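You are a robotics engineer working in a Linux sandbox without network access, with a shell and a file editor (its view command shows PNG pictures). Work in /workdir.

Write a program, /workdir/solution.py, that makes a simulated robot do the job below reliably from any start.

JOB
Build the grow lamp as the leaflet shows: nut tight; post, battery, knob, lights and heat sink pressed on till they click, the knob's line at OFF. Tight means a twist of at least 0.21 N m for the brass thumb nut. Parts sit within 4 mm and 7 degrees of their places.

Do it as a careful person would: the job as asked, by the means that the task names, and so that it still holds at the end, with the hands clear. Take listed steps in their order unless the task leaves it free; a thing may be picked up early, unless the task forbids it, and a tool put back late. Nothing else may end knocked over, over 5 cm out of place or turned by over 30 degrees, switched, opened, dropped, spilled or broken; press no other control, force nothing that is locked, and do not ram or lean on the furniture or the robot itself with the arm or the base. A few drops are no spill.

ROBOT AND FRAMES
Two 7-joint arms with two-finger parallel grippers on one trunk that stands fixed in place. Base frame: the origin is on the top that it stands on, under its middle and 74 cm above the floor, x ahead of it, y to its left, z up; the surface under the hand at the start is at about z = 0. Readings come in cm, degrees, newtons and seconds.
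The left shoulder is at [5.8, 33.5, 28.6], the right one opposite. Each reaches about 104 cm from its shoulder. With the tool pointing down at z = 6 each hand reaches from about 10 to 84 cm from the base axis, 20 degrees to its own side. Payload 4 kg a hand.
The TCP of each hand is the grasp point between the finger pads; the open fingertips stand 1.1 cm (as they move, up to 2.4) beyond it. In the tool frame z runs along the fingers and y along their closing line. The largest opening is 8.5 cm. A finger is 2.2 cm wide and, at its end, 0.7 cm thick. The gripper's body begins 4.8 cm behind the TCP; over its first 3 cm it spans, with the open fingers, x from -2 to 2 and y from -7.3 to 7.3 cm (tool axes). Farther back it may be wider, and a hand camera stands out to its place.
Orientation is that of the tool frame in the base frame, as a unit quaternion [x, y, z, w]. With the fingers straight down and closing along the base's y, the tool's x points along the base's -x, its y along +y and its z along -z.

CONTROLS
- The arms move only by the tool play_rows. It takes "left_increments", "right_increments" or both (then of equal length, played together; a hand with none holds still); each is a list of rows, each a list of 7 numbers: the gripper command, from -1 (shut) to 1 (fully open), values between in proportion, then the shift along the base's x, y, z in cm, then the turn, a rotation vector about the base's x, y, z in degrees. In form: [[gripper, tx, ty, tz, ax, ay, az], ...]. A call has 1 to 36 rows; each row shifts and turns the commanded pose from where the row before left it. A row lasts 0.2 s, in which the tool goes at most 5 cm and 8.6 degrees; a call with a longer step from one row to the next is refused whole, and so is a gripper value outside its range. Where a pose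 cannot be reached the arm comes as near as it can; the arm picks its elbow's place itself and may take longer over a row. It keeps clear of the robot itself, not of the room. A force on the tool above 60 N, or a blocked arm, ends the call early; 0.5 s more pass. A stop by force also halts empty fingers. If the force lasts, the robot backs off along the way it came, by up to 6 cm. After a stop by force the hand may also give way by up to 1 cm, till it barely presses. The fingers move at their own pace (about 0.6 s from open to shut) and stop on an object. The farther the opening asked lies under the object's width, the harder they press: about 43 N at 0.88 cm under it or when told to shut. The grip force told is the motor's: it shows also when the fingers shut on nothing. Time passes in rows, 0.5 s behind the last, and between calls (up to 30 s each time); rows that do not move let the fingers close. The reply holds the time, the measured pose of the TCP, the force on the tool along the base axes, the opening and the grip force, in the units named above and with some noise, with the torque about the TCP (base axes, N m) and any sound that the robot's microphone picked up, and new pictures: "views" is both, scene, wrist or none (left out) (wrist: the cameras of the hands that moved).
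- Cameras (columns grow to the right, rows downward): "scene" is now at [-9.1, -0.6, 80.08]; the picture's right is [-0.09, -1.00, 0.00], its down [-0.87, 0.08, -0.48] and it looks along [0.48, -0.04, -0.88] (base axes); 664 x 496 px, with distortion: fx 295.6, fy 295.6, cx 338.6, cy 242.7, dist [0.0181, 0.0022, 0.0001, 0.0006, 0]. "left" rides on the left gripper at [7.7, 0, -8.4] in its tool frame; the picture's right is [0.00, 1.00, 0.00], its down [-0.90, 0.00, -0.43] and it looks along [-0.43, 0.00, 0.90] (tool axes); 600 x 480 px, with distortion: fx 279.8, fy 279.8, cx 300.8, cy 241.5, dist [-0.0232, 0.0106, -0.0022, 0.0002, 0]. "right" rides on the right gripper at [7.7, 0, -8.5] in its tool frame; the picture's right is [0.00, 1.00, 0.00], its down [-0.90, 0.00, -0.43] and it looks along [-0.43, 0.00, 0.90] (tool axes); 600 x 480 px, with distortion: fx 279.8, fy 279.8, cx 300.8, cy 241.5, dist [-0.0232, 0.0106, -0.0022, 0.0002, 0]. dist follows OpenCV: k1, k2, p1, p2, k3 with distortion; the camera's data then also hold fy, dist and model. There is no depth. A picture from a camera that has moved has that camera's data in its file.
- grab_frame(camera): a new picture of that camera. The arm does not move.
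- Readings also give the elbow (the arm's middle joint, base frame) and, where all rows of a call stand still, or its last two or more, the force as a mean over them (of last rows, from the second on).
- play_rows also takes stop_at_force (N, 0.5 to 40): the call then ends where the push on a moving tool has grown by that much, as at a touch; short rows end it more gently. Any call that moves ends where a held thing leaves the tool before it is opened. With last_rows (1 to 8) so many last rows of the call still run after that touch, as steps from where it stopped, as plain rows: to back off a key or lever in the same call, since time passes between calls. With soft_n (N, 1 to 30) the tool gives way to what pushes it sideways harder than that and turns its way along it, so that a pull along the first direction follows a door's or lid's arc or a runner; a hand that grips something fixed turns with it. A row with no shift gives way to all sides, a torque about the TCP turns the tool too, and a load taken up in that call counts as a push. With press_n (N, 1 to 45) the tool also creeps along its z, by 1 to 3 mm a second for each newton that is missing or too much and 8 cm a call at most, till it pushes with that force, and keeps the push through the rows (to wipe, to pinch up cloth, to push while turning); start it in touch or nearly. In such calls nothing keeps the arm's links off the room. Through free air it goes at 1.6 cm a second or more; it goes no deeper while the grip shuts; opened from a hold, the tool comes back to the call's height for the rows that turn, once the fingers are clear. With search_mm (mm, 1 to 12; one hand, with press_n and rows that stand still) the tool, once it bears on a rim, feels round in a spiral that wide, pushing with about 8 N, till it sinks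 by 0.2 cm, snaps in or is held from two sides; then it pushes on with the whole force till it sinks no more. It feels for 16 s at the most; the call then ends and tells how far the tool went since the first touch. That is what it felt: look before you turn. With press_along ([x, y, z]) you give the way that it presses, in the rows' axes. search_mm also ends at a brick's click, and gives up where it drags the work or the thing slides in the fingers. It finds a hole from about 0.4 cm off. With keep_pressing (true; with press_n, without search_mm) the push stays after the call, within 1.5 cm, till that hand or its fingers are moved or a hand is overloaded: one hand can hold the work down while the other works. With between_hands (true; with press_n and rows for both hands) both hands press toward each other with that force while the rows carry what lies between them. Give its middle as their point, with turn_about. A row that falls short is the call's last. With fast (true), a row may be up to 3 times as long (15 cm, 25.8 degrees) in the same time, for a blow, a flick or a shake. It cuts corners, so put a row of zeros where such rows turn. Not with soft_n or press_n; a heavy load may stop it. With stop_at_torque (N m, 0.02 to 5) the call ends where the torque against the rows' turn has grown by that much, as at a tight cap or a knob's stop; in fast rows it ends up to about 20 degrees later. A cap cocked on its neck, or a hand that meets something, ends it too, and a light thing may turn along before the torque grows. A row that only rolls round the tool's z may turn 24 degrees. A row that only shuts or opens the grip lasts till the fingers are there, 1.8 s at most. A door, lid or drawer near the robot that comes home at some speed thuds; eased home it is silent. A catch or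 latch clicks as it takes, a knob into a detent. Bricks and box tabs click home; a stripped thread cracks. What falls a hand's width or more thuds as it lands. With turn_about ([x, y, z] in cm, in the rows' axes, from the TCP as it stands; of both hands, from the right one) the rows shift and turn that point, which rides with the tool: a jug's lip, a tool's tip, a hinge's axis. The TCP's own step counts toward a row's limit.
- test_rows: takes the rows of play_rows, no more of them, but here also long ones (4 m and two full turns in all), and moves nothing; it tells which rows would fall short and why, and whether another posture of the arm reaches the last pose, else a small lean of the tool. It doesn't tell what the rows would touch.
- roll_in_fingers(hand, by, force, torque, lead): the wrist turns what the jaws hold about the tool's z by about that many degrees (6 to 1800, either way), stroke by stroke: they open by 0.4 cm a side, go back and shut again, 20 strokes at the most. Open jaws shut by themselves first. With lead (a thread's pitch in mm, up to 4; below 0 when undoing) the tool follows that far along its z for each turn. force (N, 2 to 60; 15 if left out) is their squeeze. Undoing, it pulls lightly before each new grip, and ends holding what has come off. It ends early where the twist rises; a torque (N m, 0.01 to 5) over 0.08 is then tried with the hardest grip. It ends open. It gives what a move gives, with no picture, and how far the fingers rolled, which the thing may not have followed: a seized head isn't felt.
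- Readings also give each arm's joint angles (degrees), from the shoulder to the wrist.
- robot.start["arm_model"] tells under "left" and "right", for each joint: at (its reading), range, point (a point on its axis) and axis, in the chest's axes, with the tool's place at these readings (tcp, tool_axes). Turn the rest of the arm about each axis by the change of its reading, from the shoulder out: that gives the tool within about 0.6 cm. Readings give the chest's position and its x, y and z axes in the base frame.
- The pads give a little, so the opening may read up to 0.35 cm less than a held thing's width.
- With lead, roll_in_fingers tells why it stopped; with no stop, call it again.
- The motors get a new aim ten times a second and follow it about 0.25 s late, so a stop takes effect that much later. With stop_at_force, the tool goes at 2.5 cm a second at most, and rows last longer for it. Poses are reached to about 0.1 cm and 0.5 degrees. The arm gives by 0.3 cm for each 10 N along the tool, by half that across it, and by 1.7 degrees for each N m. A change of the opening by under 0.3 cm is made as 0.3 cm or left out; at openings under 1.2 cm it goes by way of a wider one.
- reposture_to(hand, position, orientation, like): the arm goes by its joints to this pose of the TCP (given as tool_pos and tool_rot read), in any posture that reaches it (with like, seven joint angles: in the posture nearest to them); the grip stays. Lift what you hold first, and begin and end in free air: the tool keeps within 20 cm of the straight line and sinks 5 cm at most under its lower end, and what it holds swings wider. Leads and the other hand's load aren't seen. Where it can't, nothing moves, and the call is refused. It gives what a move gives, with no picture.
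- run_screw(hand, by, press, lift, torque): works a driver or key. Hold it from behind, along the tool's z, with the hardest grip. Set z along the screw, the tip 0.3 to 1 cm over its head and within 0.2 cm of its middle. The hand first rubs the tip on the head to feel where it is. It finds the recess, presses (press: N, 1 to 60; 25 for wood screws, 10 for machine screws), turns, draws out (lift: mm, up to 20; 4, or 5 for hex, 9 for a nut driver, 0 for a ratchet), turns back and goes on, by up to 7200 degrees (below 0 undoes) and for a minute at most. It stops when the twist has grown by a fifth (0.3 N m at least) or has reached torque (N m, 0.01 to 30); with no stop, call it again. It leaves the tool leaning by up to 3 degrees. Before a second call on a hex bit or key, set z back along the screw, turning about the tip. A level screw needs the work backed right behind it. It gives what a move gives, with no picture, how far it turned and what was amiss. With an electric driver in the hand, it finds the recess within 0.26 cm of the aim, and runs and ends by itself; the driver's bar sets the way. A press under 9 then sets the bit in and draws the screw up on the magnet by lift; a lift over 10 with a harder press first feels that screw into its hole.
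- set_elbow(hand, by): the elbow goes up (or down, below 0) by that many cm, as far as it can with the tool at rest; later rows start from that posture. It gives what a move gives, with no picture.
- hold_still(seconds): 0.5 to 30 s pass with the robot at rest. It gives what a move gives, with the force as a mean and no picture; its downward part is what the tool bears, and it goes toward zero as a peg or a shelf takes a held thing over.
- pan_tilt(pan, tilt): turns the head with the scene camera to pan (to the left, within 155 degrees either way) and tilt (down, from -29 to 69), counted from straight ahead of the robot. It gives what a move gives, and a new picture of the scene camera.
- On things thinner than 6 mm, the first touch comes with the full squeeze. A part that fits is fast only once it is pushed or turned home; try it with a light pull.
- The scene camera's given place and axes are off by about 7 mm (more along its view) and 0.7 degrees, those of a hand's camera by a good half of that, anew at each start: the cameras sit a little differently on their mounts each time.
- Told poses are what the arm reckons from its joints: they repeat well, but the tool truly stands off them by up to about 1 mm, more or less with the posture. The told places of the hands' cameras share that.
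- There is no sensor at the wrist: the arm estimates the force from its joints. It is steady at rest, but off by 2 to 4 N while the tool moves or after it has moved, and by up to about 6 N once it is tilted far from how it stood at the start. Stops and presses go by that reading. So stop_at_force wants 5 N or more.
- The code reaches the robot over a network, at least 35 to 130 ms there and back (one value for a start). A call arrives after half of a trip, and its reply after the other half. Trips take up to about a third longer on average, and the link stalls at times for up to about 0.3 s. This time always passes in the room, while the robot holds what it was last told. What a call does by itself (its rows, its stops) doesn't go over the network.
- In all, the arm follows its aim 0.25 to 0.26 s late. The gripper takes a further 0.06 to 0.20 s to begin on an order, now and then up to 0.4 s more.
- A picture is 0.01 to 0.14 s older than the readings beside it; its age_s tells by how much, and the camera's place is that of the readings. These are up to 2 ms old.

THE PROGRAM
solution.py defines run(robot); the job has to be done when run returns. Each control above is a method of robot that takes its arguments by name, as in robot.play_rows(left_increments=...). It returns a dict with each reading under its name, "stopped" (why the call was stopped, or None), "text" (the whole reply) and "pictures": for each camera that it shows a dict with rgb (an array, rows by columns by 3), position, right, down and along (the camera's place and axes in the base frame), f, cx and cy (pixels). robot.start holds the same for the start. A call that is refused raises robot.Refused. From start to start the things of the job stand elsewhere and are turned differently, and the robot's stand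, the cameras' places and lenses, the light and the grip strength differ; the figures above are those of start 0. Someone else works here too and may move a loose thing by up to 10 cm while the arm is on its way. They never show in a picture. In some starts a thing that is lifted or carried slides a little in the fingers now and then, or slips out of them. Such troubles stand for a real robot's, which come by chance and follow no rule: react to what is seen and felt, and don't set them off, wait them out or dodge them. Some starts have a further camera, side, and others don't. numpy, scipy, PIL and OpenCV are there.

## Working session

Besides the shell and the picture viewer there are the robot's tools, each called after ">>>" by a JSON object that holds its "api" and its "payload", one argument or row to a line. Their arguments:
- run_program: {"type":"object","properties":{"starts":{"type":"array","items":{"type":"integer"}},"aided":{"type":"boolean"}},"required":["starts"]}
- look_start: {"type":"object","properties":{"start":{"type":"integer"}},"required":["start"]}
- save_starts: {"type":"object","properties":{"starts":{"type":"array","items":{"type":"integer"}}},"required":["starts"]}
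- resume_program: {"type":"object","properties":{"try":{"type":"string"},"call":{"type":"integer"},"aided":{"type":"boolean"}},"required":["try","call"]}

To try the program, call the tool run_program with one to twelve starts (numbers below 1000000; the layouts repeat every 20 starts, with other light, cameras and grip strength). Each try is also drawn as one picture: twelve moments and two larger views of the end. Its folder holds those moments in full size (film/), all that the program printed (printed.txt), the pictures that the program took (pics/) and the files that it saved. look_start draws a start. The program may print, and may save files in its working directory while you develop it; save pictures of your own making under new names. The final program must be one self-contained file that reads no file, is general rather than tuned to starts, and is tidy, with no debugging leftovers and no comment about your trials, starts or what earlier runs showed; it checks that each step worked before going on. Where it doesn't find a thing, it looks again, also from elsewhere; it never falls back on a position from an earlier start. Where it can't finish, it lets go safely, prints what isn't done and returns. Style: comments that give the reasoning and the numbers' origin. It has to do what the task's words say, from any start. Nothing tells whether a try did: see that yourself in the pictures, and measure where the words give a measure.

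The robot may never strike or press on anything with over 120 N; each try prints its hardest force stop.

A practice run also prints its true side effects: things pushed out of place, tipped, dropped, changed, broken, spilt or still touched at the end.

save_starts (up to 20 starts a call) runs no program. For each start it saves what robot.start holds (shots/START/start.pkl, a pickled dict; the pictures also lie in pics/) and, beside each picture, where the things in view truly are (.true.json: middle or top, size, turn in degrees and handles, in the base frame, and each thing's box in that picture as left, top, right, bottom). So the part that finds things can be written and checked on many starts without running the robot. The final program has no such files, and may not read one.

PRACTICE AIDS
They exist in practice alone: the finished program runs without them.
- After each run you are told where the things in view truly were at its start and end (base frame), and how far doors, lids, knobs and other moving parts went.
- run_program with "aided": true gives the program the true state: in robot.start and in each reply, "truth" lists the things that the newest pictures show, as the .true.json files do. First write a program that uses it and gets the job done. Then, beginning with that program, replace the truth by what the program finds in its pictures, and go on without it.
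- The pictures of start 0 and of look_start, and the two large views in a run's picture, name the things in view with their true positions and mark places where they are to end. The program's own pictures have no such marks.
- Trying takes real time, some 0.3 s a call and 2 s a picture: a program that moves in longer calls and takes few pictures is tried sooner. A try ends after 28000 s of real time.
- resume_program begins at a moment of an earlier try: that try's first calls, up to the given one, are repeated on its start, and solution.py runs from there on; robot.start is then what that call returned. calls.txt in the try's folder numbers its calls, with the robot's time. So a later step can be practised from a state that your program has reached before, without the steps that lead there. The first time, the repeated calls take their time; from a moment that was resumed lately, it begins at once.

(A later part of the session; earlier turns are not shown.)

```bash
cd /workdir && cat src/30_vision.py src/35_search.py
```

```text
# ---------------------------------------------------------------- vision

# The ranges of log(red / green), log(blue / green) and log brightness that each
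# material takes under the room's lights and the cameras' colour casts.
PALETTE = {
    'olive': ((-0.17, -0.03), (-0.11, 0.0), (3.9, 4.85)),
    'clay': ((0.42, 0.66), (-0.6, -0.2), (3.8, 5.0)),
    'white': ((-0.05, 0.09), (-0.25, 0.04), (5.25, 5.6)),
    'shaded': ((-0.06, 0.14), (-0.36, 0.06), (4.7, 5.6)),       # the side of a white thing
    'red': ((0.7, 1.6), (-0.25, 0.08), (3.9, 5.2)),
    'line': ((0.14, 1.6), (-0.18, 0.08), (4.2, 5.5)),           # red, blurred with white
    'blue': ((-0.7, -0.15), (0.4, 1.0), (4.0, 5.2)),
    'label': ((-0.7, -0.05), (0.15, 1.0), (4.3, 5.4)),          # blue, blurred with white
    'paper': ((-0.08, 0.1), (-0.1, 0.1), (4.4, 5.6)),
    'black': ((-0.12, 0.16), (-0.5, 0.18), (2.0, 4.25)),
    'dark': ((-0.06, 0.18), (-0.55, 0.16), (3.0, 4.6)),
    'green': ((-0.8, -0.28), (-0.78, -0.35), (4.0, 5.15)),
    'brass': ((0.12, 0.45), (-2.6, -0.85), (3.9, 5.3)),
    'wood': ((0.14, 0.4), (-0.6, -0.2), (4.3, 5.35)),
    'cream': ((-0.03, 0.12), (-0.6, -0.15), (4.6, 5.6)),
    'yellow': ((0.07, 0.22), (-0.85, -0.62), (4.6, 5.35)),
    'grey': ((-0.08, 0.04), (-0.04, 0.07), (4.8, 5.35)),
}


@dataclass(eq=False)
class Body:
    """A shape at a pose: in the base frame, or in the tool's if it rides with the hand."""
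    shape: Shape
    pose: np.ndarray
    in_hand: bool = False
    score: float = 0.0


def middle_of(body):
    return apply(body.pose, body.shape.middle)


def squared(body, normal):
    """The body turned about its middle to lie true against a face with that normal
    (the table, a finger's pad), if that takes less than 8 degrees."""
    own = normal @ body.pose[:3, :3]
    R = body.pose[:3, :3] @ turn_onto(np.where(np.abs(own) < 0.14, 0, own), own)
    return Body(body.shape, frame(middle_of(body) - R @ body.shape.middle, R), body.in_hand, body.score)


def on_table(body):
    return Body(body.shape, frame(body.pose[:3, 3] * [1, 1, 0], turn(heading(body.pose[:3, 0]) * Z)))


def sample(image, pixels, mode=cv2.INTER_LINEAR):
    return cv2.remap(image, pixels.astype(np.float32), None, mode, borderMode=cv2.BORDER_REPLICATE)


def told_camera(picture):
    u, _, vt = np.linalg.svd(np.c_[picture['right'], picture['down'], picture['along']])
    return frame(picture['position'], u @ vt)


class View:
    """One picture of a hand's camera, with the tool's pose and what may hide things."""

    def __init__(self, arm, reply):
        picture = reply['pictures'][arm.side]
        self.arm, self.lens = arm, picture
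        self.told = told_camera(picture)
        self.width = round(reply[arm.side + '_width'], 1)
        self.blockers = []
        self.forget()

    def forget(self):
        """Frees the maps that a search has made."""
        self._likeness, self._grain = {}, {}

    @cached_property
    def soft(self):
        return cv2.GaussianBlur(self.lens['rgb'].astype(np.float32), (0, 0), 0.7)

    @cached_property
    def slopes(self):
        return [cv2.Sobel(self.soft, -1, dx, 1 - dx, scale=1 / 8) for dx in (1, 0)]

    @cached_property
    def level(self):
        return cv2.GaussianBlur(self.soft.mean(2), (0, 0), 2.5) + 25

    @property
    def camera(self):
        return self.told @ self.arm.correction

    @property
    def tool(self):
        return self.told @ inverse(self.arm.told_mount)

    def place(self, body):
        return self.tool @ body.pose if body.in_hand else body.pose

    def pixels(self, Q):
        """Pixels of points in the camera's frame (OpenCV's lens model)."""
        k1, k2, p1, p2, _ = map(float, self.lens['dist'])
        z = np.maximum(Q[..., 2], 0.5)
        x, y = np.clip(Q[..., 0] / z, -3, 3), np.clip(Q[..., 1] / z, -3, 3)
        r = x * x + y * y
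        s = 1 + k1 * r + k2 * r * r
        u = self.lens['f'] * (x * s + 2 * p1 * x * y + p2 * (r + 2 * x * x)) + self.lens['cx']
        v = self.lens['fy'] * (y * s + p1 * (r + 2 * y * y) + 2 * p2 * x * y) + self.lens['cy']
        return np.stack([u, v], -1)

    def within(self, uv, border=4):
        h, w = self.lens['rgb'].shape[:2]
        u, v = uv[..., 0], uv[..., 1]
        return (u > border) & (v > border) & (u < w - 1 - border) & (v < h - 1 - border)

    def unblocked(self, points, body=None):
        """Which points (base frame) neither the hand nor another known thing hides."""
        eye = self.camera[:3, 3]
        clear = np.ones(len(points), bool)
        for other in [Body(gripper(self.width), np.eye(4), True)] + self.blockers:
            if body is not None and other.shape is body.shape:
                continue
            back = inverse(self.place(other))
            # Edges close to another outline are spoilt by the blur; what is held
            # touches the fingers and can spare no margin.
            margin = -0.03 if body is not None and body.in_hand or not other.in_hand else 0.15
            clear[clear] = ~other.shape.hides(apply(back, points[clear]), apply(back, eye), margin)
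        return clear

    @cached_property
    def open_pixels(self):
        """1 where the picture shows more than the hand itself."""
        h, w = self.lens['rgb'].shape[:2]
        v, u = np.mgrid[3:h:6, 3:w:6].reshape(2, -1)
        rays = np.c_[(u - self.lens['cx']) / self.lens['f'], (v - self.lens['cy']) / self.lens['fy'], np.ones(len(u))]
        hidden = gripper(self.width).hides(apply(self.arm.mount, 30 * rays), self.arm.mount[:3, 3], 0.3)
        return cv2.resize(np.float32(~hidden).reshape(len(range(3, h, 6)), -1), (w, h))

    def likeness(self, colour):
        """How well each pixel fits a colour of the palette, from 0 to 1."""
        if colour not in self._likeness:
            log = np.log(self.soft + 8)
            tone = np.dstack([log[..., 0] - log[..., 1], log[..., 2] - log[..., 1], log.mean(2)])
            low, high = np.float32(PALETTE[colour]).T
            miss = (tone - np.clip(tone, low, high)) / np.float32([0.05, 0.07, 0.15])
            self._likeness[colour] = np.exp(-(miss ** 2).sum(2) / 2)
        return self._likeness[colour]

    def grain(self, blur):
        """The edges' directions as a field of doubled angles, in which the two sides
        of a line add up and the speckle of a cloth cancels."""
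        if blur not in self._grain:
            gx, gy = self.slopes
            field = np.dstack([(gy * gy - gx * gx).sum(2), (-2 * gx * gy).sum(2)])
            field /= ((gx * gx + gy * gy).sum(2) + (1.5 * EDGE_CONTRAST * self.level) ** 2)[..., None]
            self._grain[blur] = cv2.GaussianBlur(field, (0, 0), blur) * math.hypot(1, blur / 2)
        return self._grain[blur]

    def shown(self, body):
        """Indices of the body's edge samples that are in sight."""
        T, P = self.place(body), body.shape.edges[0]
        eye = apply(inverse(T), self.camera[:3, 3])
        Q = apply(inverse(self.camera) @ T, P)
        index = np.flatnonzero(facing(body.shape.edges, eye) & self.within(self.pixels(Q)) & (Q[:, 2] > 2))
        index = index[~body.shape.hides(P[index], eye)]
        return index[self.unblocked(apply(T, P[index]), body)]

    def trace(self, body, index, reach):
        """Looks across each edge sample for the picture's edge, within about reach
        pixels.  Gives the samples (camera frame), the pixel normals, the offsets
        found, their strengths (0 to 1) and the pixel length each one stands for."""
        T = inverse(self.camera) @ self.place(body)
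        Q = apply(T, body.shape.edges[0][index])
        uv = self.pixels(Q)
        along = self.pixels(Q + body.shape.edges[1][index] @ T[:3, :3].T) - uv
        length = np.linalg.norm(along, axis=1)
        along = unit(along)
        across = along[:, ::-1] * [1, -1]
        steps = np.arange(-math.ceil(4 * reach) - 1, math.ceil(4 * reach) + 2) / 2
        sums = [0, 0]
        for slide in (-1.5, 0, 1.5):
            grid = (uv + slide * along)[:, None] + steps[:, None] * across[:, None]
            for k in (0, 1):
                sums[k] = sums[k] + sample(self.slopes[k], grid, cv2.INTER_CUBIC) / 3
        rise, drift = (np.linalg.norm(sums[0] * d[:, None, :1] + sums[1] * d[:, None, 1:], axis=2)
                       for d in (across, along))
        contrast = np.maximum(rise - drift, 0) / sample(self.level, grid)
        strength = contrast ** 2 / (contrast ** 2 + EDGE_CONTRAST ** 2)
        peak = (rise[:, 1:-1] >= rise[:, :-2]) & (rise[:, 1:-1] > rise[:, 2:])
        merit = peak * (strength * np.sqrt(contrast) * np.exp(-(steps / reach) ** 2 / 2))[:, 1:-1]
        rows, k = np.arange(len(Q)), merit.argmax(1) + 1
        a, b, c = rise[rows, k - 1], rise[rows, k], rise[rows, k + 1]
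        offset = steps[k] + 0.25 * np.clip((a - c) / (a - 2 * b + c - 1e-9), -1, 1)
        return Q, across, offset, strength[rows, k] * peak[rows, k - 1], length

    def pull(self, body, index, reach):
        """The edges' pull on the body, as weighted least-squares rows: the gradient
        of each offset by its point (camera frame), the points, and the offsets."""
        Q, across, offset, strength, length = self.trace(body, index, reach)
        g = np.c_[across, -(across * Q[:, :2]).sum(1) / Q[:, 2]] * self.lens['f'] / Q[:, 2:]
        # An edge is good to about half a pixel, and errs alike over some ten pixels.
        w = np.sqrt(strength * np.minimum(length / 10, 1) / (1 + (2 * offset / reach) ** 2)) / 0.5
        return g * w[:, None], Q, offset * w


EDGE_CONTRAST = 0.02        # slope per pixel, as a share of the brightness: twice the grain
COARSE, FINE = (5, 4, 3, 2, 2, 1.5, 1.2, 1.2), (2.5, 2, 1.5, 1.2, 1.2)     # reaches, pixels


def pose_rows(view, body, g, Q):
    """Rows for a shift and turn of the body in its parent's axes."""
    M = view.arm.mount if body.in_hand else view.camera
    g = g @ M[:3, :3].T
    return np.c_[g, np.radians(np.cross(apply(M, Q) - body.pose[:3, 3], g))]


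def fit(body, views, sigma, reaches=FINE):
    """The body moved onto its edges in the views.  sigma is how well its pose was
    known: three shifts and three turns in its parent's axes."""
    body, start = Body(body.shape, body.pose, body.in_hand), body.pose
    prior = 1 / np.maximum(sigma, 1e-4) ** 2
    for n, reach in enumerate(reaches):
        if n % 3 == 0:
            indices = [view.shown(body) for view in views]
        H = np.diag(prior)
        b = -prior * offset(start, body.pose)
        for view, index in zip(views, indices):
            if len(index):
                g, Q, r = view.pull(body, index, reach)
                J = pose_rows(view, body, g, Q)
                H, b = H + J.T @ J, b + J.T @ r
        body.pose = nudged(body.pose, np.linalg.solve(H, b))
    body.score = agreement(body, views, indices)
    return body


def agreement(body, views, indices):
    """The share of the edges in sight that the pictures bear out."""
    found, sought = 0.0, 10.0
    for view, index in zip(views, indices):
        if len(index):
            _, _, offset, strength, length = view.trace(body, index, 1.2)
            found += (length * strength * np.exp(-(offset / 1.2) ** 2 / 2)).sum()
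            sought += length.sum()
    return found / sought


def calibrate(arm, foot, views):
    """Corrects the camera's place on its hand (told to about 0.4 cm and 0.4 degrees)
    till the views agree on the foot."""
    foot = on_table(foot)
    start = foot.pose
    prior = 1 / np.r_[0.4, 0.4, 0.6, 0.5, 0.5, 0.5, 2, 2, 0.02, 0.02, 0.02, 5] ** 2
    for n, reach in enumerate((8, 6, 5) + COARSE):
        if n % 3 == 0:
            indices = [view.shown(foot) for view in views]
        H, b = np.diag(prior), -prior * np.r_[offset(np.eye(4), arm.correction), offset(start, foot.pose)]
        for view, index in zip(views, indices):
            if len(index):
                # Blur takes half a pixel off a dark outline, so that from 33 cm the foot
                # looks 0.2 cm farther off than it is; this goes with the distance squared.
                seeming = Body(foot.shape, shifted(foot.pose, -0.2 * (view.camera[2, 3] / 33) ** 2 * Z))
                g, Q, r = view.pull(seeming, index, reach)
                J = np.c_[-g, -np.radians(np.cross(Q, g)), pose_rows(view, foot, g, Q)]
                H, b = H + J.T @ J, b + J.T @ r
        step = np.linalg.solve(H, b)
        arm.correction = arm.correction @ nudged(np.eye(4), step[:6])
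        foot.pose = nudged(foot.pose, step[6:])
    return agreement(foot, views, indices)


# ---------------------------------------------------------------- finding things

def batches(places, views, radius):
    """Each view with batches of the places that it shows, in its camera's frame."""
    for view in views:
        back = inverse(view.camera)
        middles = np.float32(apply(back, places))
        some = np.flatnonzero(view.within(view.pixels(middles), -8 * radius) & (middles[:, 2] > 5))
        for i in range(0, len(some), 4000):
            yield view, back[:3, :3], some[i:i + 4000], middles[some[i:i + 4000], None]


def colour_near(colour, places, views):
    """The share of the views that show the colour close to each place."""
    cross = np.vstack([0 * X, 0.85 * np.eye(3), -0.85 * np.eye(3)])
    found, sought = np.zeros(len(places)), np.full(len(places), 0.2)
    for view, back, some, middles in batches(places, views, 0):
        uv = view.pixels(middles + np.float32(cross @ back.T))
        weight = sample(view.open_pixels, uv[:, :1])[:, 0]
        found[some] += weight * sample(view.likeness(colour), uv).max(1)
        sought[some] += weight
    return found / sought


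def colour_match(shape, R, places, views):
    """For the shape turned by R with its middle at each of the places: the share
    of its spots facing the cameras that have their colours."""
    if not shape.spots:
        return np.ones(len(places))
    P, N, colours = shape.spots
    P, N = (P - shape.middle) @ R.T, N @ R.T
    found, sought = np.zeros(len(places)), np.ones(len(places))
    for view, back, some, middles in batches(places, views, shape.radius):
        front = unit(view.camera[:3, 3] - places[some]) @ N.T > 0.3
        for colour in set(colours[front.any(0)]):
            k = (colours == colour) & front.any(0)
            uv = view.pixels(middles + np.float32(P[k] @ back.T))
            weight = front[:, k] * view.within(uv) * sample(view.open_pixels, uv)
            found[some] += (weight * sample(view.likeness(colour), uv)).sum(1)
            sought[some] += weight.sum(1)
    return found / sought


def edge_match(shape, R, places, views, step):
    """The same for its edges: how well they run with the pictures' grain, blurred
    to suit the step between the places."""
    edges = [column[::len(column) // 160 + 1] for column in shape.edges]
    found, sought = np.zeros(len(places)), np.full(len(places), 10.0)
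    for view, back, some, middles in batches(places, views, shape.radius):
        front = facing(edges, (view.camera[:3, 3] - places[some]) @ R + shape.middle)
        k = front.any(0)
        P, along = (np.float32(v[k] @ R.T @ back.T) for v in (edges[0] - shape.middle, edges[1]))
        Q = middles + P
        uv = view.pixels(Q)
        du, dv = np.moveaxis(along[:, :2] - Q[..., :2] / np.maximum(Q[..., 2:], 1) * along[:, 2:], 2, 0)
        weight = front[:, k] * view.within(uv) * sample(view.open_pixels, uv)
        blur = round(0.55 * step * view.lens['f'] / np.median(middles[..., 2]) + 0.5)
        grain = sample(view.grain(min(blur, 8)), uv)
        run = (grain[..., 0] * (du * du - dv * dv) + grain[..., 1] * 2 * du * dv) / (du * du + dv * dv + 1e-9)
        found[some] += (weight * np.minimum(run, 0.8)).sum(1)
        sought[some] += weight.sum(1)
    return found / sought


def best_views(point, views, count=4):
    """The views that show a point from nearest by."""
    def distance(view):
        Q = apply(inverse(view.camera), point)
        uv = view.pixels(Q)
        shown = Q[2] > 2 and view.within(uv, 20) and sample(view.open_pixels, uv[None, None])[0, 0] > 0.5
        return np.linalg.norm(Q) + 100 * (not shown)
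    return sorted(views, key=distance)[:count]


def colours_shown(body, views):
    """The share of the body's spots in plain sight that have their colours."""
    found, sought = 0.3, 0.3
    for view in views if body.shape.spots else ():
        P, N, colours = body.shape.spots
        T = view.place(body)
        eye = apply(inverse(T), view.camera[:3, 3])
        uv = view.pixels(apply(inverse(view.camera) @ T, P))
        seen = ((unit(eye - P) * N).sum(1) > 0.3) & view.within(uv) & ~body.shape.hides(P, eye, -0.08)
        for k in np.flatnonzero(seen & view.unblocked(apply(T, P), body)):
            found += sample(view.likeness(colours[k]), uv[None, k:k + 1])[0, 0]
            sought += 1
    return found / sought


def colour_beyond(body, colour, views):
    """The share of a halo just outside the body's outline that has the colour still,
    as when a small model is laid over a piece of something larger."""
    found, sought = 0.0, 1.0
    for view in views:
        Q = apply(inverse(view.camera) @ view.place(body), body.shape.corners)
        if Q[:, 2].min() > 2:
            uv = view.pixels(Q)
            grown = uv[:, None] + Shape.outline(O, 2.5 + 0.3 * view.lens['f'] / Q[:, 2].mean(), 0)[::6, :2]
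            hull = cv2.convexHull(np.float32(grown.reshape(-1, 2)))[:, 0]
            halo = np.linspace(hull, np.roll(hull, 1, 0), 8)
            weight = view.within(halo) * sample(view.open_pixels, halo) * np.linalg.norm(halo[1] - halo[0], axis=1)
            found += (weight * sample(view.likeness(colour), halo)).sum()
            sought += weight.sum()
    return found / sought


def read_line(knob, views):
    """The knob turned so that its line lies on the reddest ray of its top, and how
    clearly that ray stands out, from 0 to 1."""
    angles = np.radians(np.arange(0, 360, 2))
    rays = np.array([np.c_[-r * np.sin(angles), r * np.cos(angles), np.full(180, 1.8)] for r in (0.45, 0.65, 0.85, 1.05)])
    redness, total = np.zeros(180), 1e-9
    for view in views:
        T = view.place(knob)
        eye = apply(inverse(T), view.camera[:3, 3]) - 1.8 * Z
        uv = view.pixels(apply(inverse(view.camera) @ T, rays))
        if unit(eye)[2] > 0.25 and view.within(uv).all():
            rgb, weight = sample(view.soft, uv) + 8, 1 / (eye @ eye)
            seen = view.unblocked(apply(T, rays.reshape(-1, 3)), knob).reshape(4, -1)
            redness += weight * (seen * np.log(rgb[..., 0] / rgb[..., 1])).mean(0)
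            total += weight
    redness = (redness - np.median(redness)) / total
    peak = np.maximum(redness - 0.6 * redness.max(), 0)
    T = knob.pose @ frame(R=turn(heading([peak @ np.cos(angles), peak @ np.sin(angles)]) * Z))
    return Body(knob.shape, T, knob.in_hand, knob.score), min(redness.max() / 0.08, 1)


def appraise(body, views, sigma, reaches=COARSE):
    """The body fitted, with a score for how far edges and colours bear it out."""
    body = fit(body, views, sigma, reaches)
    if body.shape is KINDS['knob'].shape:
        body, line = read_line(body, views)
        body = fit(body, views, np.minimum(sigma, 0.5), FINE[2:])
        upright = views[0].place(body)[2, 2] > 0.5
        body.score *= 0.6 + 0.4 * line if upright else 0.9
    body.score *= colours_shown(body, views) ** 0.5
    return body


def refit(body, views, sigmas):
    """The body fitted with the least of these freedoms that explains the pictures
    nearly as well as any, as a free fit also follows every glint and shadow."""
    best = None
    for sigma in sigmas:
        other = appraise(best or body, views, sigma)
        if best is None or other.score > 1.15 * best.score + 0.04:
            best = other
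    return best


def search(kind, views, ground, rests=None):
    """Tries the thing at every place and heading, first by colour, then by edges, and
    fits the best few.  ground(step) gives the places where it might stand."""
    shape = kind.shape
    step = float(np.clip(shape.radius / 11, 0.35, 1.2))
    places, starts = ground(step), []
    if kind.colour:
        share = colour_near(kind.colour, places + shape.middle[2] * Z, views)
        places = places[share > max(0.35, 0.7 * share.max(initial=0))]
    for rest in rests or kind.rests:
        period = kind.period if rest in (UPRIGHT, UPSIDE_DOWN) else 360
        tries = []
        for yaw in np.linspace(0, period, int(math.radians(period) * shape.radius / step / 1.5) + 1, endpoint=False):
            R = turn(yaw * Z) @ turn(rest)
            middles = places - ((shape.corners - shape.middle) @ R[2]).min() * Z
            colour = colour_match(shape, R, middles, views)
            good = np.flatnonzero(colour > max(0.3, 0.6 * colour.max(initial=0)))
            worth = colour[good] ** 0.5 * edge_match(shape, R, middles[good], views, step)
            tries += [(worth[i], yaw, middles[good[i]], R) for i in np.argsort(-worth)[:40]]
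        kept = []
        for one in sorted(tries, key=lambda t: -t[0]):
            if len(kept) < 3 and all(np.linalg.norm(one[2] - other[2]) > 4 * step
                                     or abs(wrap(one[1] - other[1], period or 1)) > 40 for other in kept):
                kept.append(one)
        starts += kept
    found = []
    for worth, _, middle, R in starts:
        if worth > 0.6 * max(start[0] for start in starts):
            body = Body(shape, frame(middle - R @ shape.middle, R))
            near = best_views(middle, views)
            body = appraise(body, near, [step, step, 0.1, 0.3, 0.3, 8], (6 * step + 2,) + COARSE)
            if kind.colour:
                body.score *= 1 - 0.6 * colour_beyond(body, kind.colour, near)
            if R[2, 2] < 0.9:
                body.score *= 0.92      # in doubt, a thing still stands as it was laid out
            found.append(body)
    for view in views:
        view.forget()
    return sorted(found, key=lambda body: -body.score)
```

```bash
cd /workdir && cat src/50_arm.py src/60_scene.py src/70_plan.py
```

```text
# ---------------------------------------------------------------- the arms

UPPER_ARM, FOREARM, HAND = 42.1, 31.45, 30.95       # link lengths in arm_model
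NEAREST, FARTHEST = 25.5, 72.0      # wrist from shoulder, a little inside the elbow's range
ARMS_APART = 12.5       # between the arms' axes; the robot stops them at about 11
OPEN = 8.5
GIVE = 0.05                         # cm by which a pressing arm's order leads it, per newton


class Setback(Exception):
    """A step went wrong in a way that another look and try may mend."""


def yaw_and_lean(R):
    """A tool orientation as a yaw followed by a lean (a level rotation vector)."""
    lean = unit(np.cross(R[:, 2], Z)) * angle_between(-R[:, 2], Z)
    return heading((turn(-lean) @ R @ DOWN)[:, 0]), lean


def apart(A, B, cm, degrees):
    d = offset(A, B)
    return np.linalg.norm(d[:3]) > cm or np.linalg.norm(d[3:]) > degrees


class Arm:
    """One arm with its hand and camera."""

    def __init__(self, robot, side):
        self.robot, self.side, self.reply = robot, side, robot.start
        self.sign = 1 if side == 'right' else -1        # the arms are mirror images
        self.shoulder = np.array([6.0, -33.0 * self.sign, robot.start['chest position'][2]])
        self.told_mount = inverse(self.pose) @ told_camera(robot.start['pictures'][side])
        self.mounts_read = 0
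        self.correction = np.eye(4)     # the true camera in the frame of the told one
        self.order = self.pose          # the commanded pose, to which the rows add
        self.opening = OPEN
        self.held, self.held_width = None, 0.0      # the body in the fingers
        self.clicks = 0
        self.trail = []                 # the way by which it came to its last stop
        self.rest = frame([38, -57 * self.sign, 27], aim(-150 * self.sign))     # beyond the trays
        self.neighbour = self.bones(self.rest) * [1, -1, 1]     # the other arm, at its rest

    @property
    def pose(self):
        R = Rotation.from_quat(self.reply[self.side + '_tool_rot']).as_matrix()
        return frame(self.reply[self.side + '_tool_pos'], R)

    @property
    def width(self):
        return self.reply[self.side + '_width']

    @property
    def joints(self):
        return np.array(self.reply[self.side + '_joint angles'])

    @property
    def mount(self):
        return self.told_mount @ self.correction

    def polar(self, T):
        """Bearing, level distance and height of the wrist, from the shoulder."""
        d = T[:3, 3] - HAND * T[:3, 2] - self.shoulder
        return heading(d), math.hypot(d[0], d[1]), d[2]

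    def twist(self, T):
        """About where the last joint stands at a pose; it ends at 175 either way."""
        return wrap(180 + self.sign * (yaw_and_lean(T[:3, :3])[0] - self.polar(T)[0]))

    def posture(self, T):
        """The joint angles of a pose with the elbow straight up."""
        bearing, out, up = self.polar(T)
        span = np.clip(math.hypot(out, up), 12, UPPER_ARM + FOREARM - 0.01)
        bend = math.acos((span ** 2 - UPPER_ARM ** 2 - FOREARM ** 2) / (2 * UPPER_ARM * FOREARM))
        dip = math.atan2(out, up) - math.asin(FOREARM * math.sin(bend) / span)
        M = (turn(bearing * Z) @ turn(math.degrees(dip + bend) * Y)).T @ T[:3, :3]
        roll = wrap(heading(M[:, 2]), 180)
        M = turn(-roll * Z) @ M
        return np.array([self.sign * bearing, math.degrees(dip), 0, math.degrees(bend), -self.sign * roll,
                         heading(M[[2, 0], 2]), wrap(180 - self.sign * heading(M[1, [1, 0]]))])

    def bones(self, T):
        """Points along the arm's axis at a pose, from the shoulder to the gripper's body."""
        bearing, dip = self.posture(T)[:2] * [self.sign, 1]
        elbow = self.shoulder + turn(bearing * Z) @ turn(dip * Y) @ (UPPER_ARM * Z)
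        joints = np.array([self.shoulder, elbow, apply(T, -HAND * Z), apply(T, -10 * Z)])
        return np.linspace(joints[:-1], joints[1:], 8).reshape(-1, 3)

    def leeway(self, T):
        """How far a pose is inside the arm's reach and clear of the other arm."""
        span = math.hypot(*self.polar(T)[1:])
        return min(span - NEAREST, FARTHEST - span, cdist(self.bones(T), self.neighbour).min() - ARMS_APART)

    def strain(self, T):
        """What a pose costs: nothing in the middle of the joints' ranges, more near
        their ends or with the upper arm plumb, infinite out of reach."""
        _, out, up = self.polar(T)
        if not NEAREST <= math.hypot(out, up) <= FARTHEST or out < 12:
            return np.inf
        q, leeway = self.posture(T), self.leeway(T)
        twist = max(abs(self.twist(T)), abs(q[6]))
        if twist > 150 or abs(q[5]) > 108 or leeway < 0:
            return np.inf
        return (max(0, twist - 120) / 60 + max(0, 8 - q[1]) / 10 + max(0, 3.5 - leeway) / 5
                + max(0, 20 - abs(q[5])) / 20)

    def swing(self, A, B, bulge=0.0):
        """Poses from A to B along which the wrist circles the shoulder, bulging forward
        midway, and the last joint keeps off its ends."""
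        ends = []
        for T in (A, B):
            bearing, out, up = self.polar(T)
            yaw = bearing + self.sign * (self.twist(T) - 180)
            ends.append(np.r_[bearing, out, up, yaw, yaw_and_lean(T[:3, :3])[1]])
        change = np.abs(ends[1] - ends[0])
        steps = max((np.linalg.norm(B[:3, 3] - A[:3, 3]) + 2 * abs(bulge)) / 2.5, (change[3] + np.linalg.norm(change[4:])) / 8)
        poses = []
        for share in np.linspace(0, 1, int(steps) + 2):
            bearing, out, up, yaw, *lean = ends[0] + share * (ends[1] - ends[0])
            R = turn(lean) @ aim(yaw)
            wrist = turn(bearing * Z) @ [out, 0, up] + bulge * math.sqrt(4 * share * (1 - share)) * X
            poses.append(frame(self.shoulder + wrist + HAND * R[:, 2], R))
        return poses

    def row(self, step=np.zeros(6)):
        return [self.opening / 4.25 - 1, *map(float, step)]

    def take(self, reply):
        self.reply = reply
        self.clicks += any(line.startswith('heard') and 'snap' in line
                           for line in reply['text'].splitlines())
        return reply

    def play(self, rows, **options):
        return self.take(self.robot.play_rows(**{self.side + '_increments': rows}, **options))

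    def move(self, path, step=4.5, **options):
        """Follows the poses.  Gives False if it was stopped or fell short."""
        rows, ends = [], []
        for A, B in zip([self.order] + path, path):
            d = offset(A, B)
            n = int(max(np.linalg.norm(d[:3]) / step, np.linalg.norm(d[3:]) / 8.4)) + 1
            rows += [self.row(d / n)] * n
            ends += [nudged(A, d * (i + 1) / n) for i in range(n)]
        for i in range(0, len(rows), 36):
            stopped = self.play(rows[i:i + 36], **options)['stopped']
            goal = ends[i:i + 36][-1]
            if stopped or apart(goal, self.pose, 1.0, 4):
                self.order = self.pose
                self.trail = ends[:np.argmin([np.linalg.norm(offset(T, self.pose)) for T in ends])]
                return False
            # The arm ends some 0.3 mm off its order, anew each time; an offset that
            # lasts means that the order was misjudged, as it is after a press.
            self.order = nudged(goal, offset(goal, self.pose) * (1 if apart(goal, self.pose, 0.17, 1) else 0.25))
        return True

    def fingers(self, opening):
        self.opening = min(opening, OPEN)
        self.play([self.row()])

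    def press(self, force, rows=7, **options):
        """Pushes straight down with that force, and stays pushing."""
        stopped = self.play([self.row()] * rows, press_n=force, press_along=[0, 0, -1], **options)['stopped']
        felt = 0 if stopped else np.clip(self.reply[self.side + '_contact_force'][2], 0, force)
        self.order = shifted(self.pose, -GIVE * felt * Z)

    def shove(self, by):
        """Orders the pressing tool that much deeper."""
        self.order = shifted(self.order, -by * Z)
        if self.play([self.row(np.r_[-by * Z, 0, 0, 0])])['stopped']:
            self.order = self.pose

    def repose(self):
        """Puts the elbow back up, with the tool ending where it is."""
        self.take(self.robot.reposture_to(
            hand=self.side, position=self.order[:3, 3].tolist(), like=self.posture(self.order).tolist(),
            orientation=Rotation.from_matrix(self.order[:3, :3]).as_quat().tolist()))

    def look(self):
        """A picture at rest.  The camera's place on the hand is averaged over all of
        them, as each reading of the tool is off by some 0.3 mm."""
        self.play([self.row()], views='wrist')
        view = View(self, self.reply)
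        self.mounts_read += 1
        reading = inverse(self.pose) @ view.told
        self.told_mount = nudged(self.told_mount, offset(self.told_mount, reading) / self.mounts_read)
        return view


# ---------------------------------------------------------------- the table and what is on it

TABLE = Body(Shape().prism((40, 0), (200, 200), -10, 0, edges=''), np.eye(4))
TRUNK = Body(Shape().prism(O, 7, 0, 70, edges='').prism((6, 33), 6, 0, 36, edges='')
             .prism((6, -33), 6, 0, 36, edges=''), np.eye(4))


def nearby(a, b, room, way=None):
    """Whether two bodies' bounding spheres come within room, or would along a way."""
    d = middle_of(b) - middle_of(a)
    if way is not None:
        d = d - max(d @ way, 0) * way
    return np.linalg.norm(d) < a.shape.radius + b.shape.radius + room


def skin_near(a, b, room, way=None):
    """The points of a's skin that may matter to b, in b's frame."""
    if a is TABLE:
        return np.zeros((0, 3))
    P = apply(inverse(b.pose) @ a.pose, a.shape.skin)
    d = P - b.shape.middle
    if way is not None:
        d = np.cross(d, way @ b.pose[:3, :3])
    return P[(d * d).sum(1) < (b.shape.radius + room) ** 2]


def crowding(mover, obstacles):
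    """A cost that grows as the mover nears things, infinite where it would touch."""
    cost = 0.0
    for other in obstacles:
        if nearby(mover, other, 1.5):
            for a, b in ((mover, other), (other, mover)):
                P = skin_near(a, b, 1.5)
                gaps = b.shape.gaps(P).min(1, initial=9)
                if gaps.min() < 0.06:
                    return np.inf
                cost += 0.5 * np.exp(-(gaps if b is other else gaps.min()) / 0.4).sum()
    return cost


def way_clear(mover, obstacles, way, margin):
    """How far the mover must go that way to be past all things by the margin."""
    need = 0.0
    for other in obstacles:
        if nearby(mover, other, 2 * margin, way):
            for a, b, w in ((mover, other, way), (other, mover, -way)):
                P = skin_near(a, b, 2 * margin, w)
                need = max(need, b.shape.way_out(P, w @ b.pose[:3, :3], margin).max(initial=0))
    return need


class Scene:
    """Where each thing was last seen, and which parts are on the lamp."""

    def __init__(self):
        self.things, self.built = {}, []

    def others(self, *names):
        return [body for name, body in self.things.items() if name not in names]

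    def put(self, name, body):
        """Notes a thing's place.  What is built onto the foot goes along with it."""
        if name == 'foot' and self.built:
            change = body.pose @ inverse(self.things[name].pose)
            for part in self.built:
                self.things[part] = Body(self.things[part].shape, change @ self.things[part].pose)
        self.things[name] = body

    def ground(self, name, centre, reach):
        """Gives the places where a thing may rest within reach of the centre, by their step."""
        def places(step):
            P = np.mgrid[-reach:reach:step, -reach:reach:step, 0:1].reshape(3, -1).T
            P = P[np.hypot(P[:, 0], P[:, 1]) <= reach] + [centre[0], centre[1], 0]
            P = P[(P[:, 0] > 2) & (P[:, 0] < 72)]
            for other, body in self.things.items():
                q = apply(inverse(body.pose), P)
                if other == name or KINDS[name].shape.radius > 12:
                    continue
                if other == 'leaflet':          # its pictures of the parts must not be taken for them
                    P = P[(q[:, 1] < 0) | (np.abs(q[:, 0]) > 21 + q[:, 1])]
                elif other == 'foot':
                    P[(np.abs(q[:, :2]) < (11.5, 7)).all(1), 2] = DECK
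                elif 'tray' in other:
                    P[(np.abs(q[:, :2]) < (12.2, 14.2)).all(1), 2] = TRAY_FLOOR
                else:
                    taken = np.linalg.norm(q - body.shape.middle, axis=1) < body.shape.radius + 1
                    taken[taken] = body.shape.gaps(q[taken] + 0.5 * body.pose[2, :3]).min(0) < 0.3
                    P = P[~taken]
            return P
        return places

    def seat(self, step):
        """The pose in which a part is to end."""
        foot, carrier = self.things['foot'].pose, self.things[step.on].pose
        if step.part in ('spacer', 'nut'):      # they go on the stud, while the loose head droops on it
            return frame(apply(carrier, (0, 0, 2)) + (step.seat[2] - 2) * Z, foot[:3, :3])
        if step.part == 'head':                 # the square post may stand any of four ways round
            spin = round(offset(carrier, foot)[5] / 90) * 90
            carrier = carrier @ frame(R=turn(spin * Z))
        return carrier @ frame(step.seat)


# ---------------------------------------------------------------- planning

OVERHEAD = 24.0         # shut fingertips clear the finished lamp (18 high) by over 3 cm
STANDOFF = 4.0          # the hand waits this far back from a part to look at it
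LEANS = (0, 10, -10, 20, -20, 30, -30, 45, -45, 60, -60, 75, -75, 90, -90, 105, -105, 120, -120, 135, -135,
         150, -150, 165, -165, 180)


@dataclass(eq=False)
class Plan:
    arm: Arm
    hold: Hold
    grasp: np.ndarray       # the tool in the part's frame
    opening: float
    goal: np.ndarray        # the pose in which the part is to be let go
    cost: float


def hand_at(T, width):
    return Body(gripper(round(min(width, OPEN), 1), True), T)


def backed(T, by):
    return shifted(T, -by * T[:3, 2])


def slant(T):
    return angle_between(T[:3, 2], -Z)


def pose_cost(arm, T, widths, obstacles):
    """What it costs to bring the hand to a pose along its z and to work the fingers there."""
    cost = max(arm.strain(T), arm.strain(backed(T, STANDOFF)), arm.strain(shifted(T, 5 * Z))) + slant(T) / 20
    for width in widths:
        if cost < np.inf:
            cost += crowding(hand_at(T, width), obstacles) / len(widths)
    if cost < np.inf and way_clear(hand_at(T, max(widths)), obstacles, -T[:3, 2], 0) > 0:
        return np.inf
    return cost


def grasp_pose(hold, yaw, lean, depth):
    """The tool in the part's frame, with the fingertips depth past the band's middle."""
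    R = aim(yaw, lean)
    return frame(hold.middle + (depth - fingertip(hold.width)) * R[:, 2], R)


def plan_move(arms, part, holds, goal, period, obstacles, failed=(), leans=LEANS):
    """The best way to take a part and bring it to the goal, or to any turn of the goal
    about its z by a multiple of period.  None if no arm can do it in one grip.
    Grips like the failed ones (an arm and a tool's pose each) count as worse."""
    styles = []
    for arm, hold, lean in itertools.product(arms, holds, leans):
        half = (hold.high - hold.low) / 2
        there = slant(goal @ frame(R=aim(0, lean)))
        here = min(slant(part.pose @ frame(R=aim(yaw, lean))) for yaw in hold.yaws)
        for depth in np.arange(half, -0.25, -max(0.15, half / 5)) if max(here, there) < 62 else ():
            cost = hold.cost + 1.3 * (half - depth) / half
            styles.append((cost + (here + there) / 20, cost, arm, hold, lean, depth))
    best = None
    for least, cost, arm, hold, lean, depth in sorted(styles, key=lambda style: style[0]):
        if best and least + 1.0 > best.cost:        # the floor's nearness alone costs about 1
            break
        if crowding(hand_at(part.pose @ grasp_pose(hold, hold.yaws[0], lean, depth), hold.width + 0.7), [part]) == np.inf:
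            continue

        @lru_cache(maxsize=None)
        def placing(yaw):
            return pose_cost(arm, goal @ grasp_pose(hold, yaw, lean, depth), (hold.width, hold.width + 1.2), obstacles)

        for yaw in hold.yaws:
            grasp = grasp_pose(hold, yaw, lean, depth)
            T = part.pose @ grasp
            if slant(T) > 62 or arm.strain(T) == np.inf:
                continue
            spin = min(range(0, 360, period or 15), key=lambda spin: placing((yaw + spin) % 360))
            doubt = sum(1.5 for other, P in failed if other is arm and not apart(P, T, 3, 40))
            for room, tight in ((1.8, 0), (0.9, 0.5)):
                total = cost + doubt + tight + placing((yaw + spin) % 360)
                if total < (best.cost if best else np.inf):
                    total += pose_cost(arm, T, (hold.width, hold.width + room), obstacles)
                    if total < (best.cost if best else np.inf):
                        best = Plan(arm, hold, grasp, hold.width + room, goal @ frame(R=turn(spin * Z)), total)
    return best


def plan_poke(arms, point, obstacles):
    """An arm, and a pose that sets the lowest edge of its shut fingertips on the point."""
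    best = (np.inf, None, None)
    for lean in LEANS[:9]:
        for (rank, arm), yaw in itertools.product(enumerate(arms), range(0, 360, 20)):
            R = aim(yaw, lean)
            T = frame(point - fingertip(0) * R[:, 2] - np.sign(R[2, 0].round(3)) * -0.9 * R[:, 0], R)
            cost = rank + pose_cost(arm, T, (0,), obstacles) + abs(arm.twist(T) - arm.twist(arm.order)) / 300
            best = min(best, (cost, arm, T), key=lambda option: option[0])
        if best[0] < 2 + abs(lean) / 20:
            break
    return best[1:]


def plan_route(arm, T, obstacles, walls):
    """Poses to T: straight up, over the obstacles and round the walls, and straight
    down.  A part is carried low, and round tall things rather than over them."""
    best, width = (np.inf, None), max(arm.width, arm.opening)
    for bulge in (0, 6, -6, 12, -12):
        poses = arm.swing(arm.order, T, bulge)
        lifts = []
        for P in poses:
            movers = [hand_at(P, width)] + ([Body(arm.held.shape, P @ arm.held.pose)] if arm.held else [])
            lifts.append(max(way_clear(mover, obstacles, Z, 1.3 if arm.held else 2.0) for mover in movers))
        # The arm follows a quarter of a second late and cuts corners: so it rises two
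        # poses early, sinks as many late, and waits a row at either end.
        heights = np.array([P[2, 3] for P in poses])
        tops = np.where(np.array(lifts) > 0, heights + lifts, 0)
        lifts = np.maximum(maximum_filter(tops, 5, mode='nearest') - heights, 0)
        poses = [shifted(P, lift * Z) for P, lift in zip(poses, lifts)]
        beyond = sum(arm.leeway(P) < -1 or crowding(hand_at(P, width), walls) == np.inf for P in poses)
        cost = lifts.mean() + abs(bulge) / 6 + 10 * beyond
        best = min(best, (cost, poses[:1] + poses + poses[-1:] + [T]), key=lambda option: option[0])
        if not beyond and (lifts.max() < 4 or not arm.held):
            break
    return best[1]


def plan_view(arm, target, twist, height=OVERHEAD):
    """A pose at that height from which the camera has the target in the clear half
    of its picture, with the last joint near twist; and its cost."""
    options = []
    for lean in (0, 10, 20, 30, -10, -20):
        R = aim(heading(target - arm.shoulder) + arm.sign * (twist - 180), lean)
        ray, eye = R @ arm.mount[:3, :3] @ (0, -0.2, 1), R @ arm.mount[:3, 3]
        T = frame(target + ray * (height + eye[2] - target[2]) / ray[2] - eye, R)
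        options.append((arm.strain(T) + abs(lean) / 40, T))
    return min(options, key=lambda option: option[0])
```

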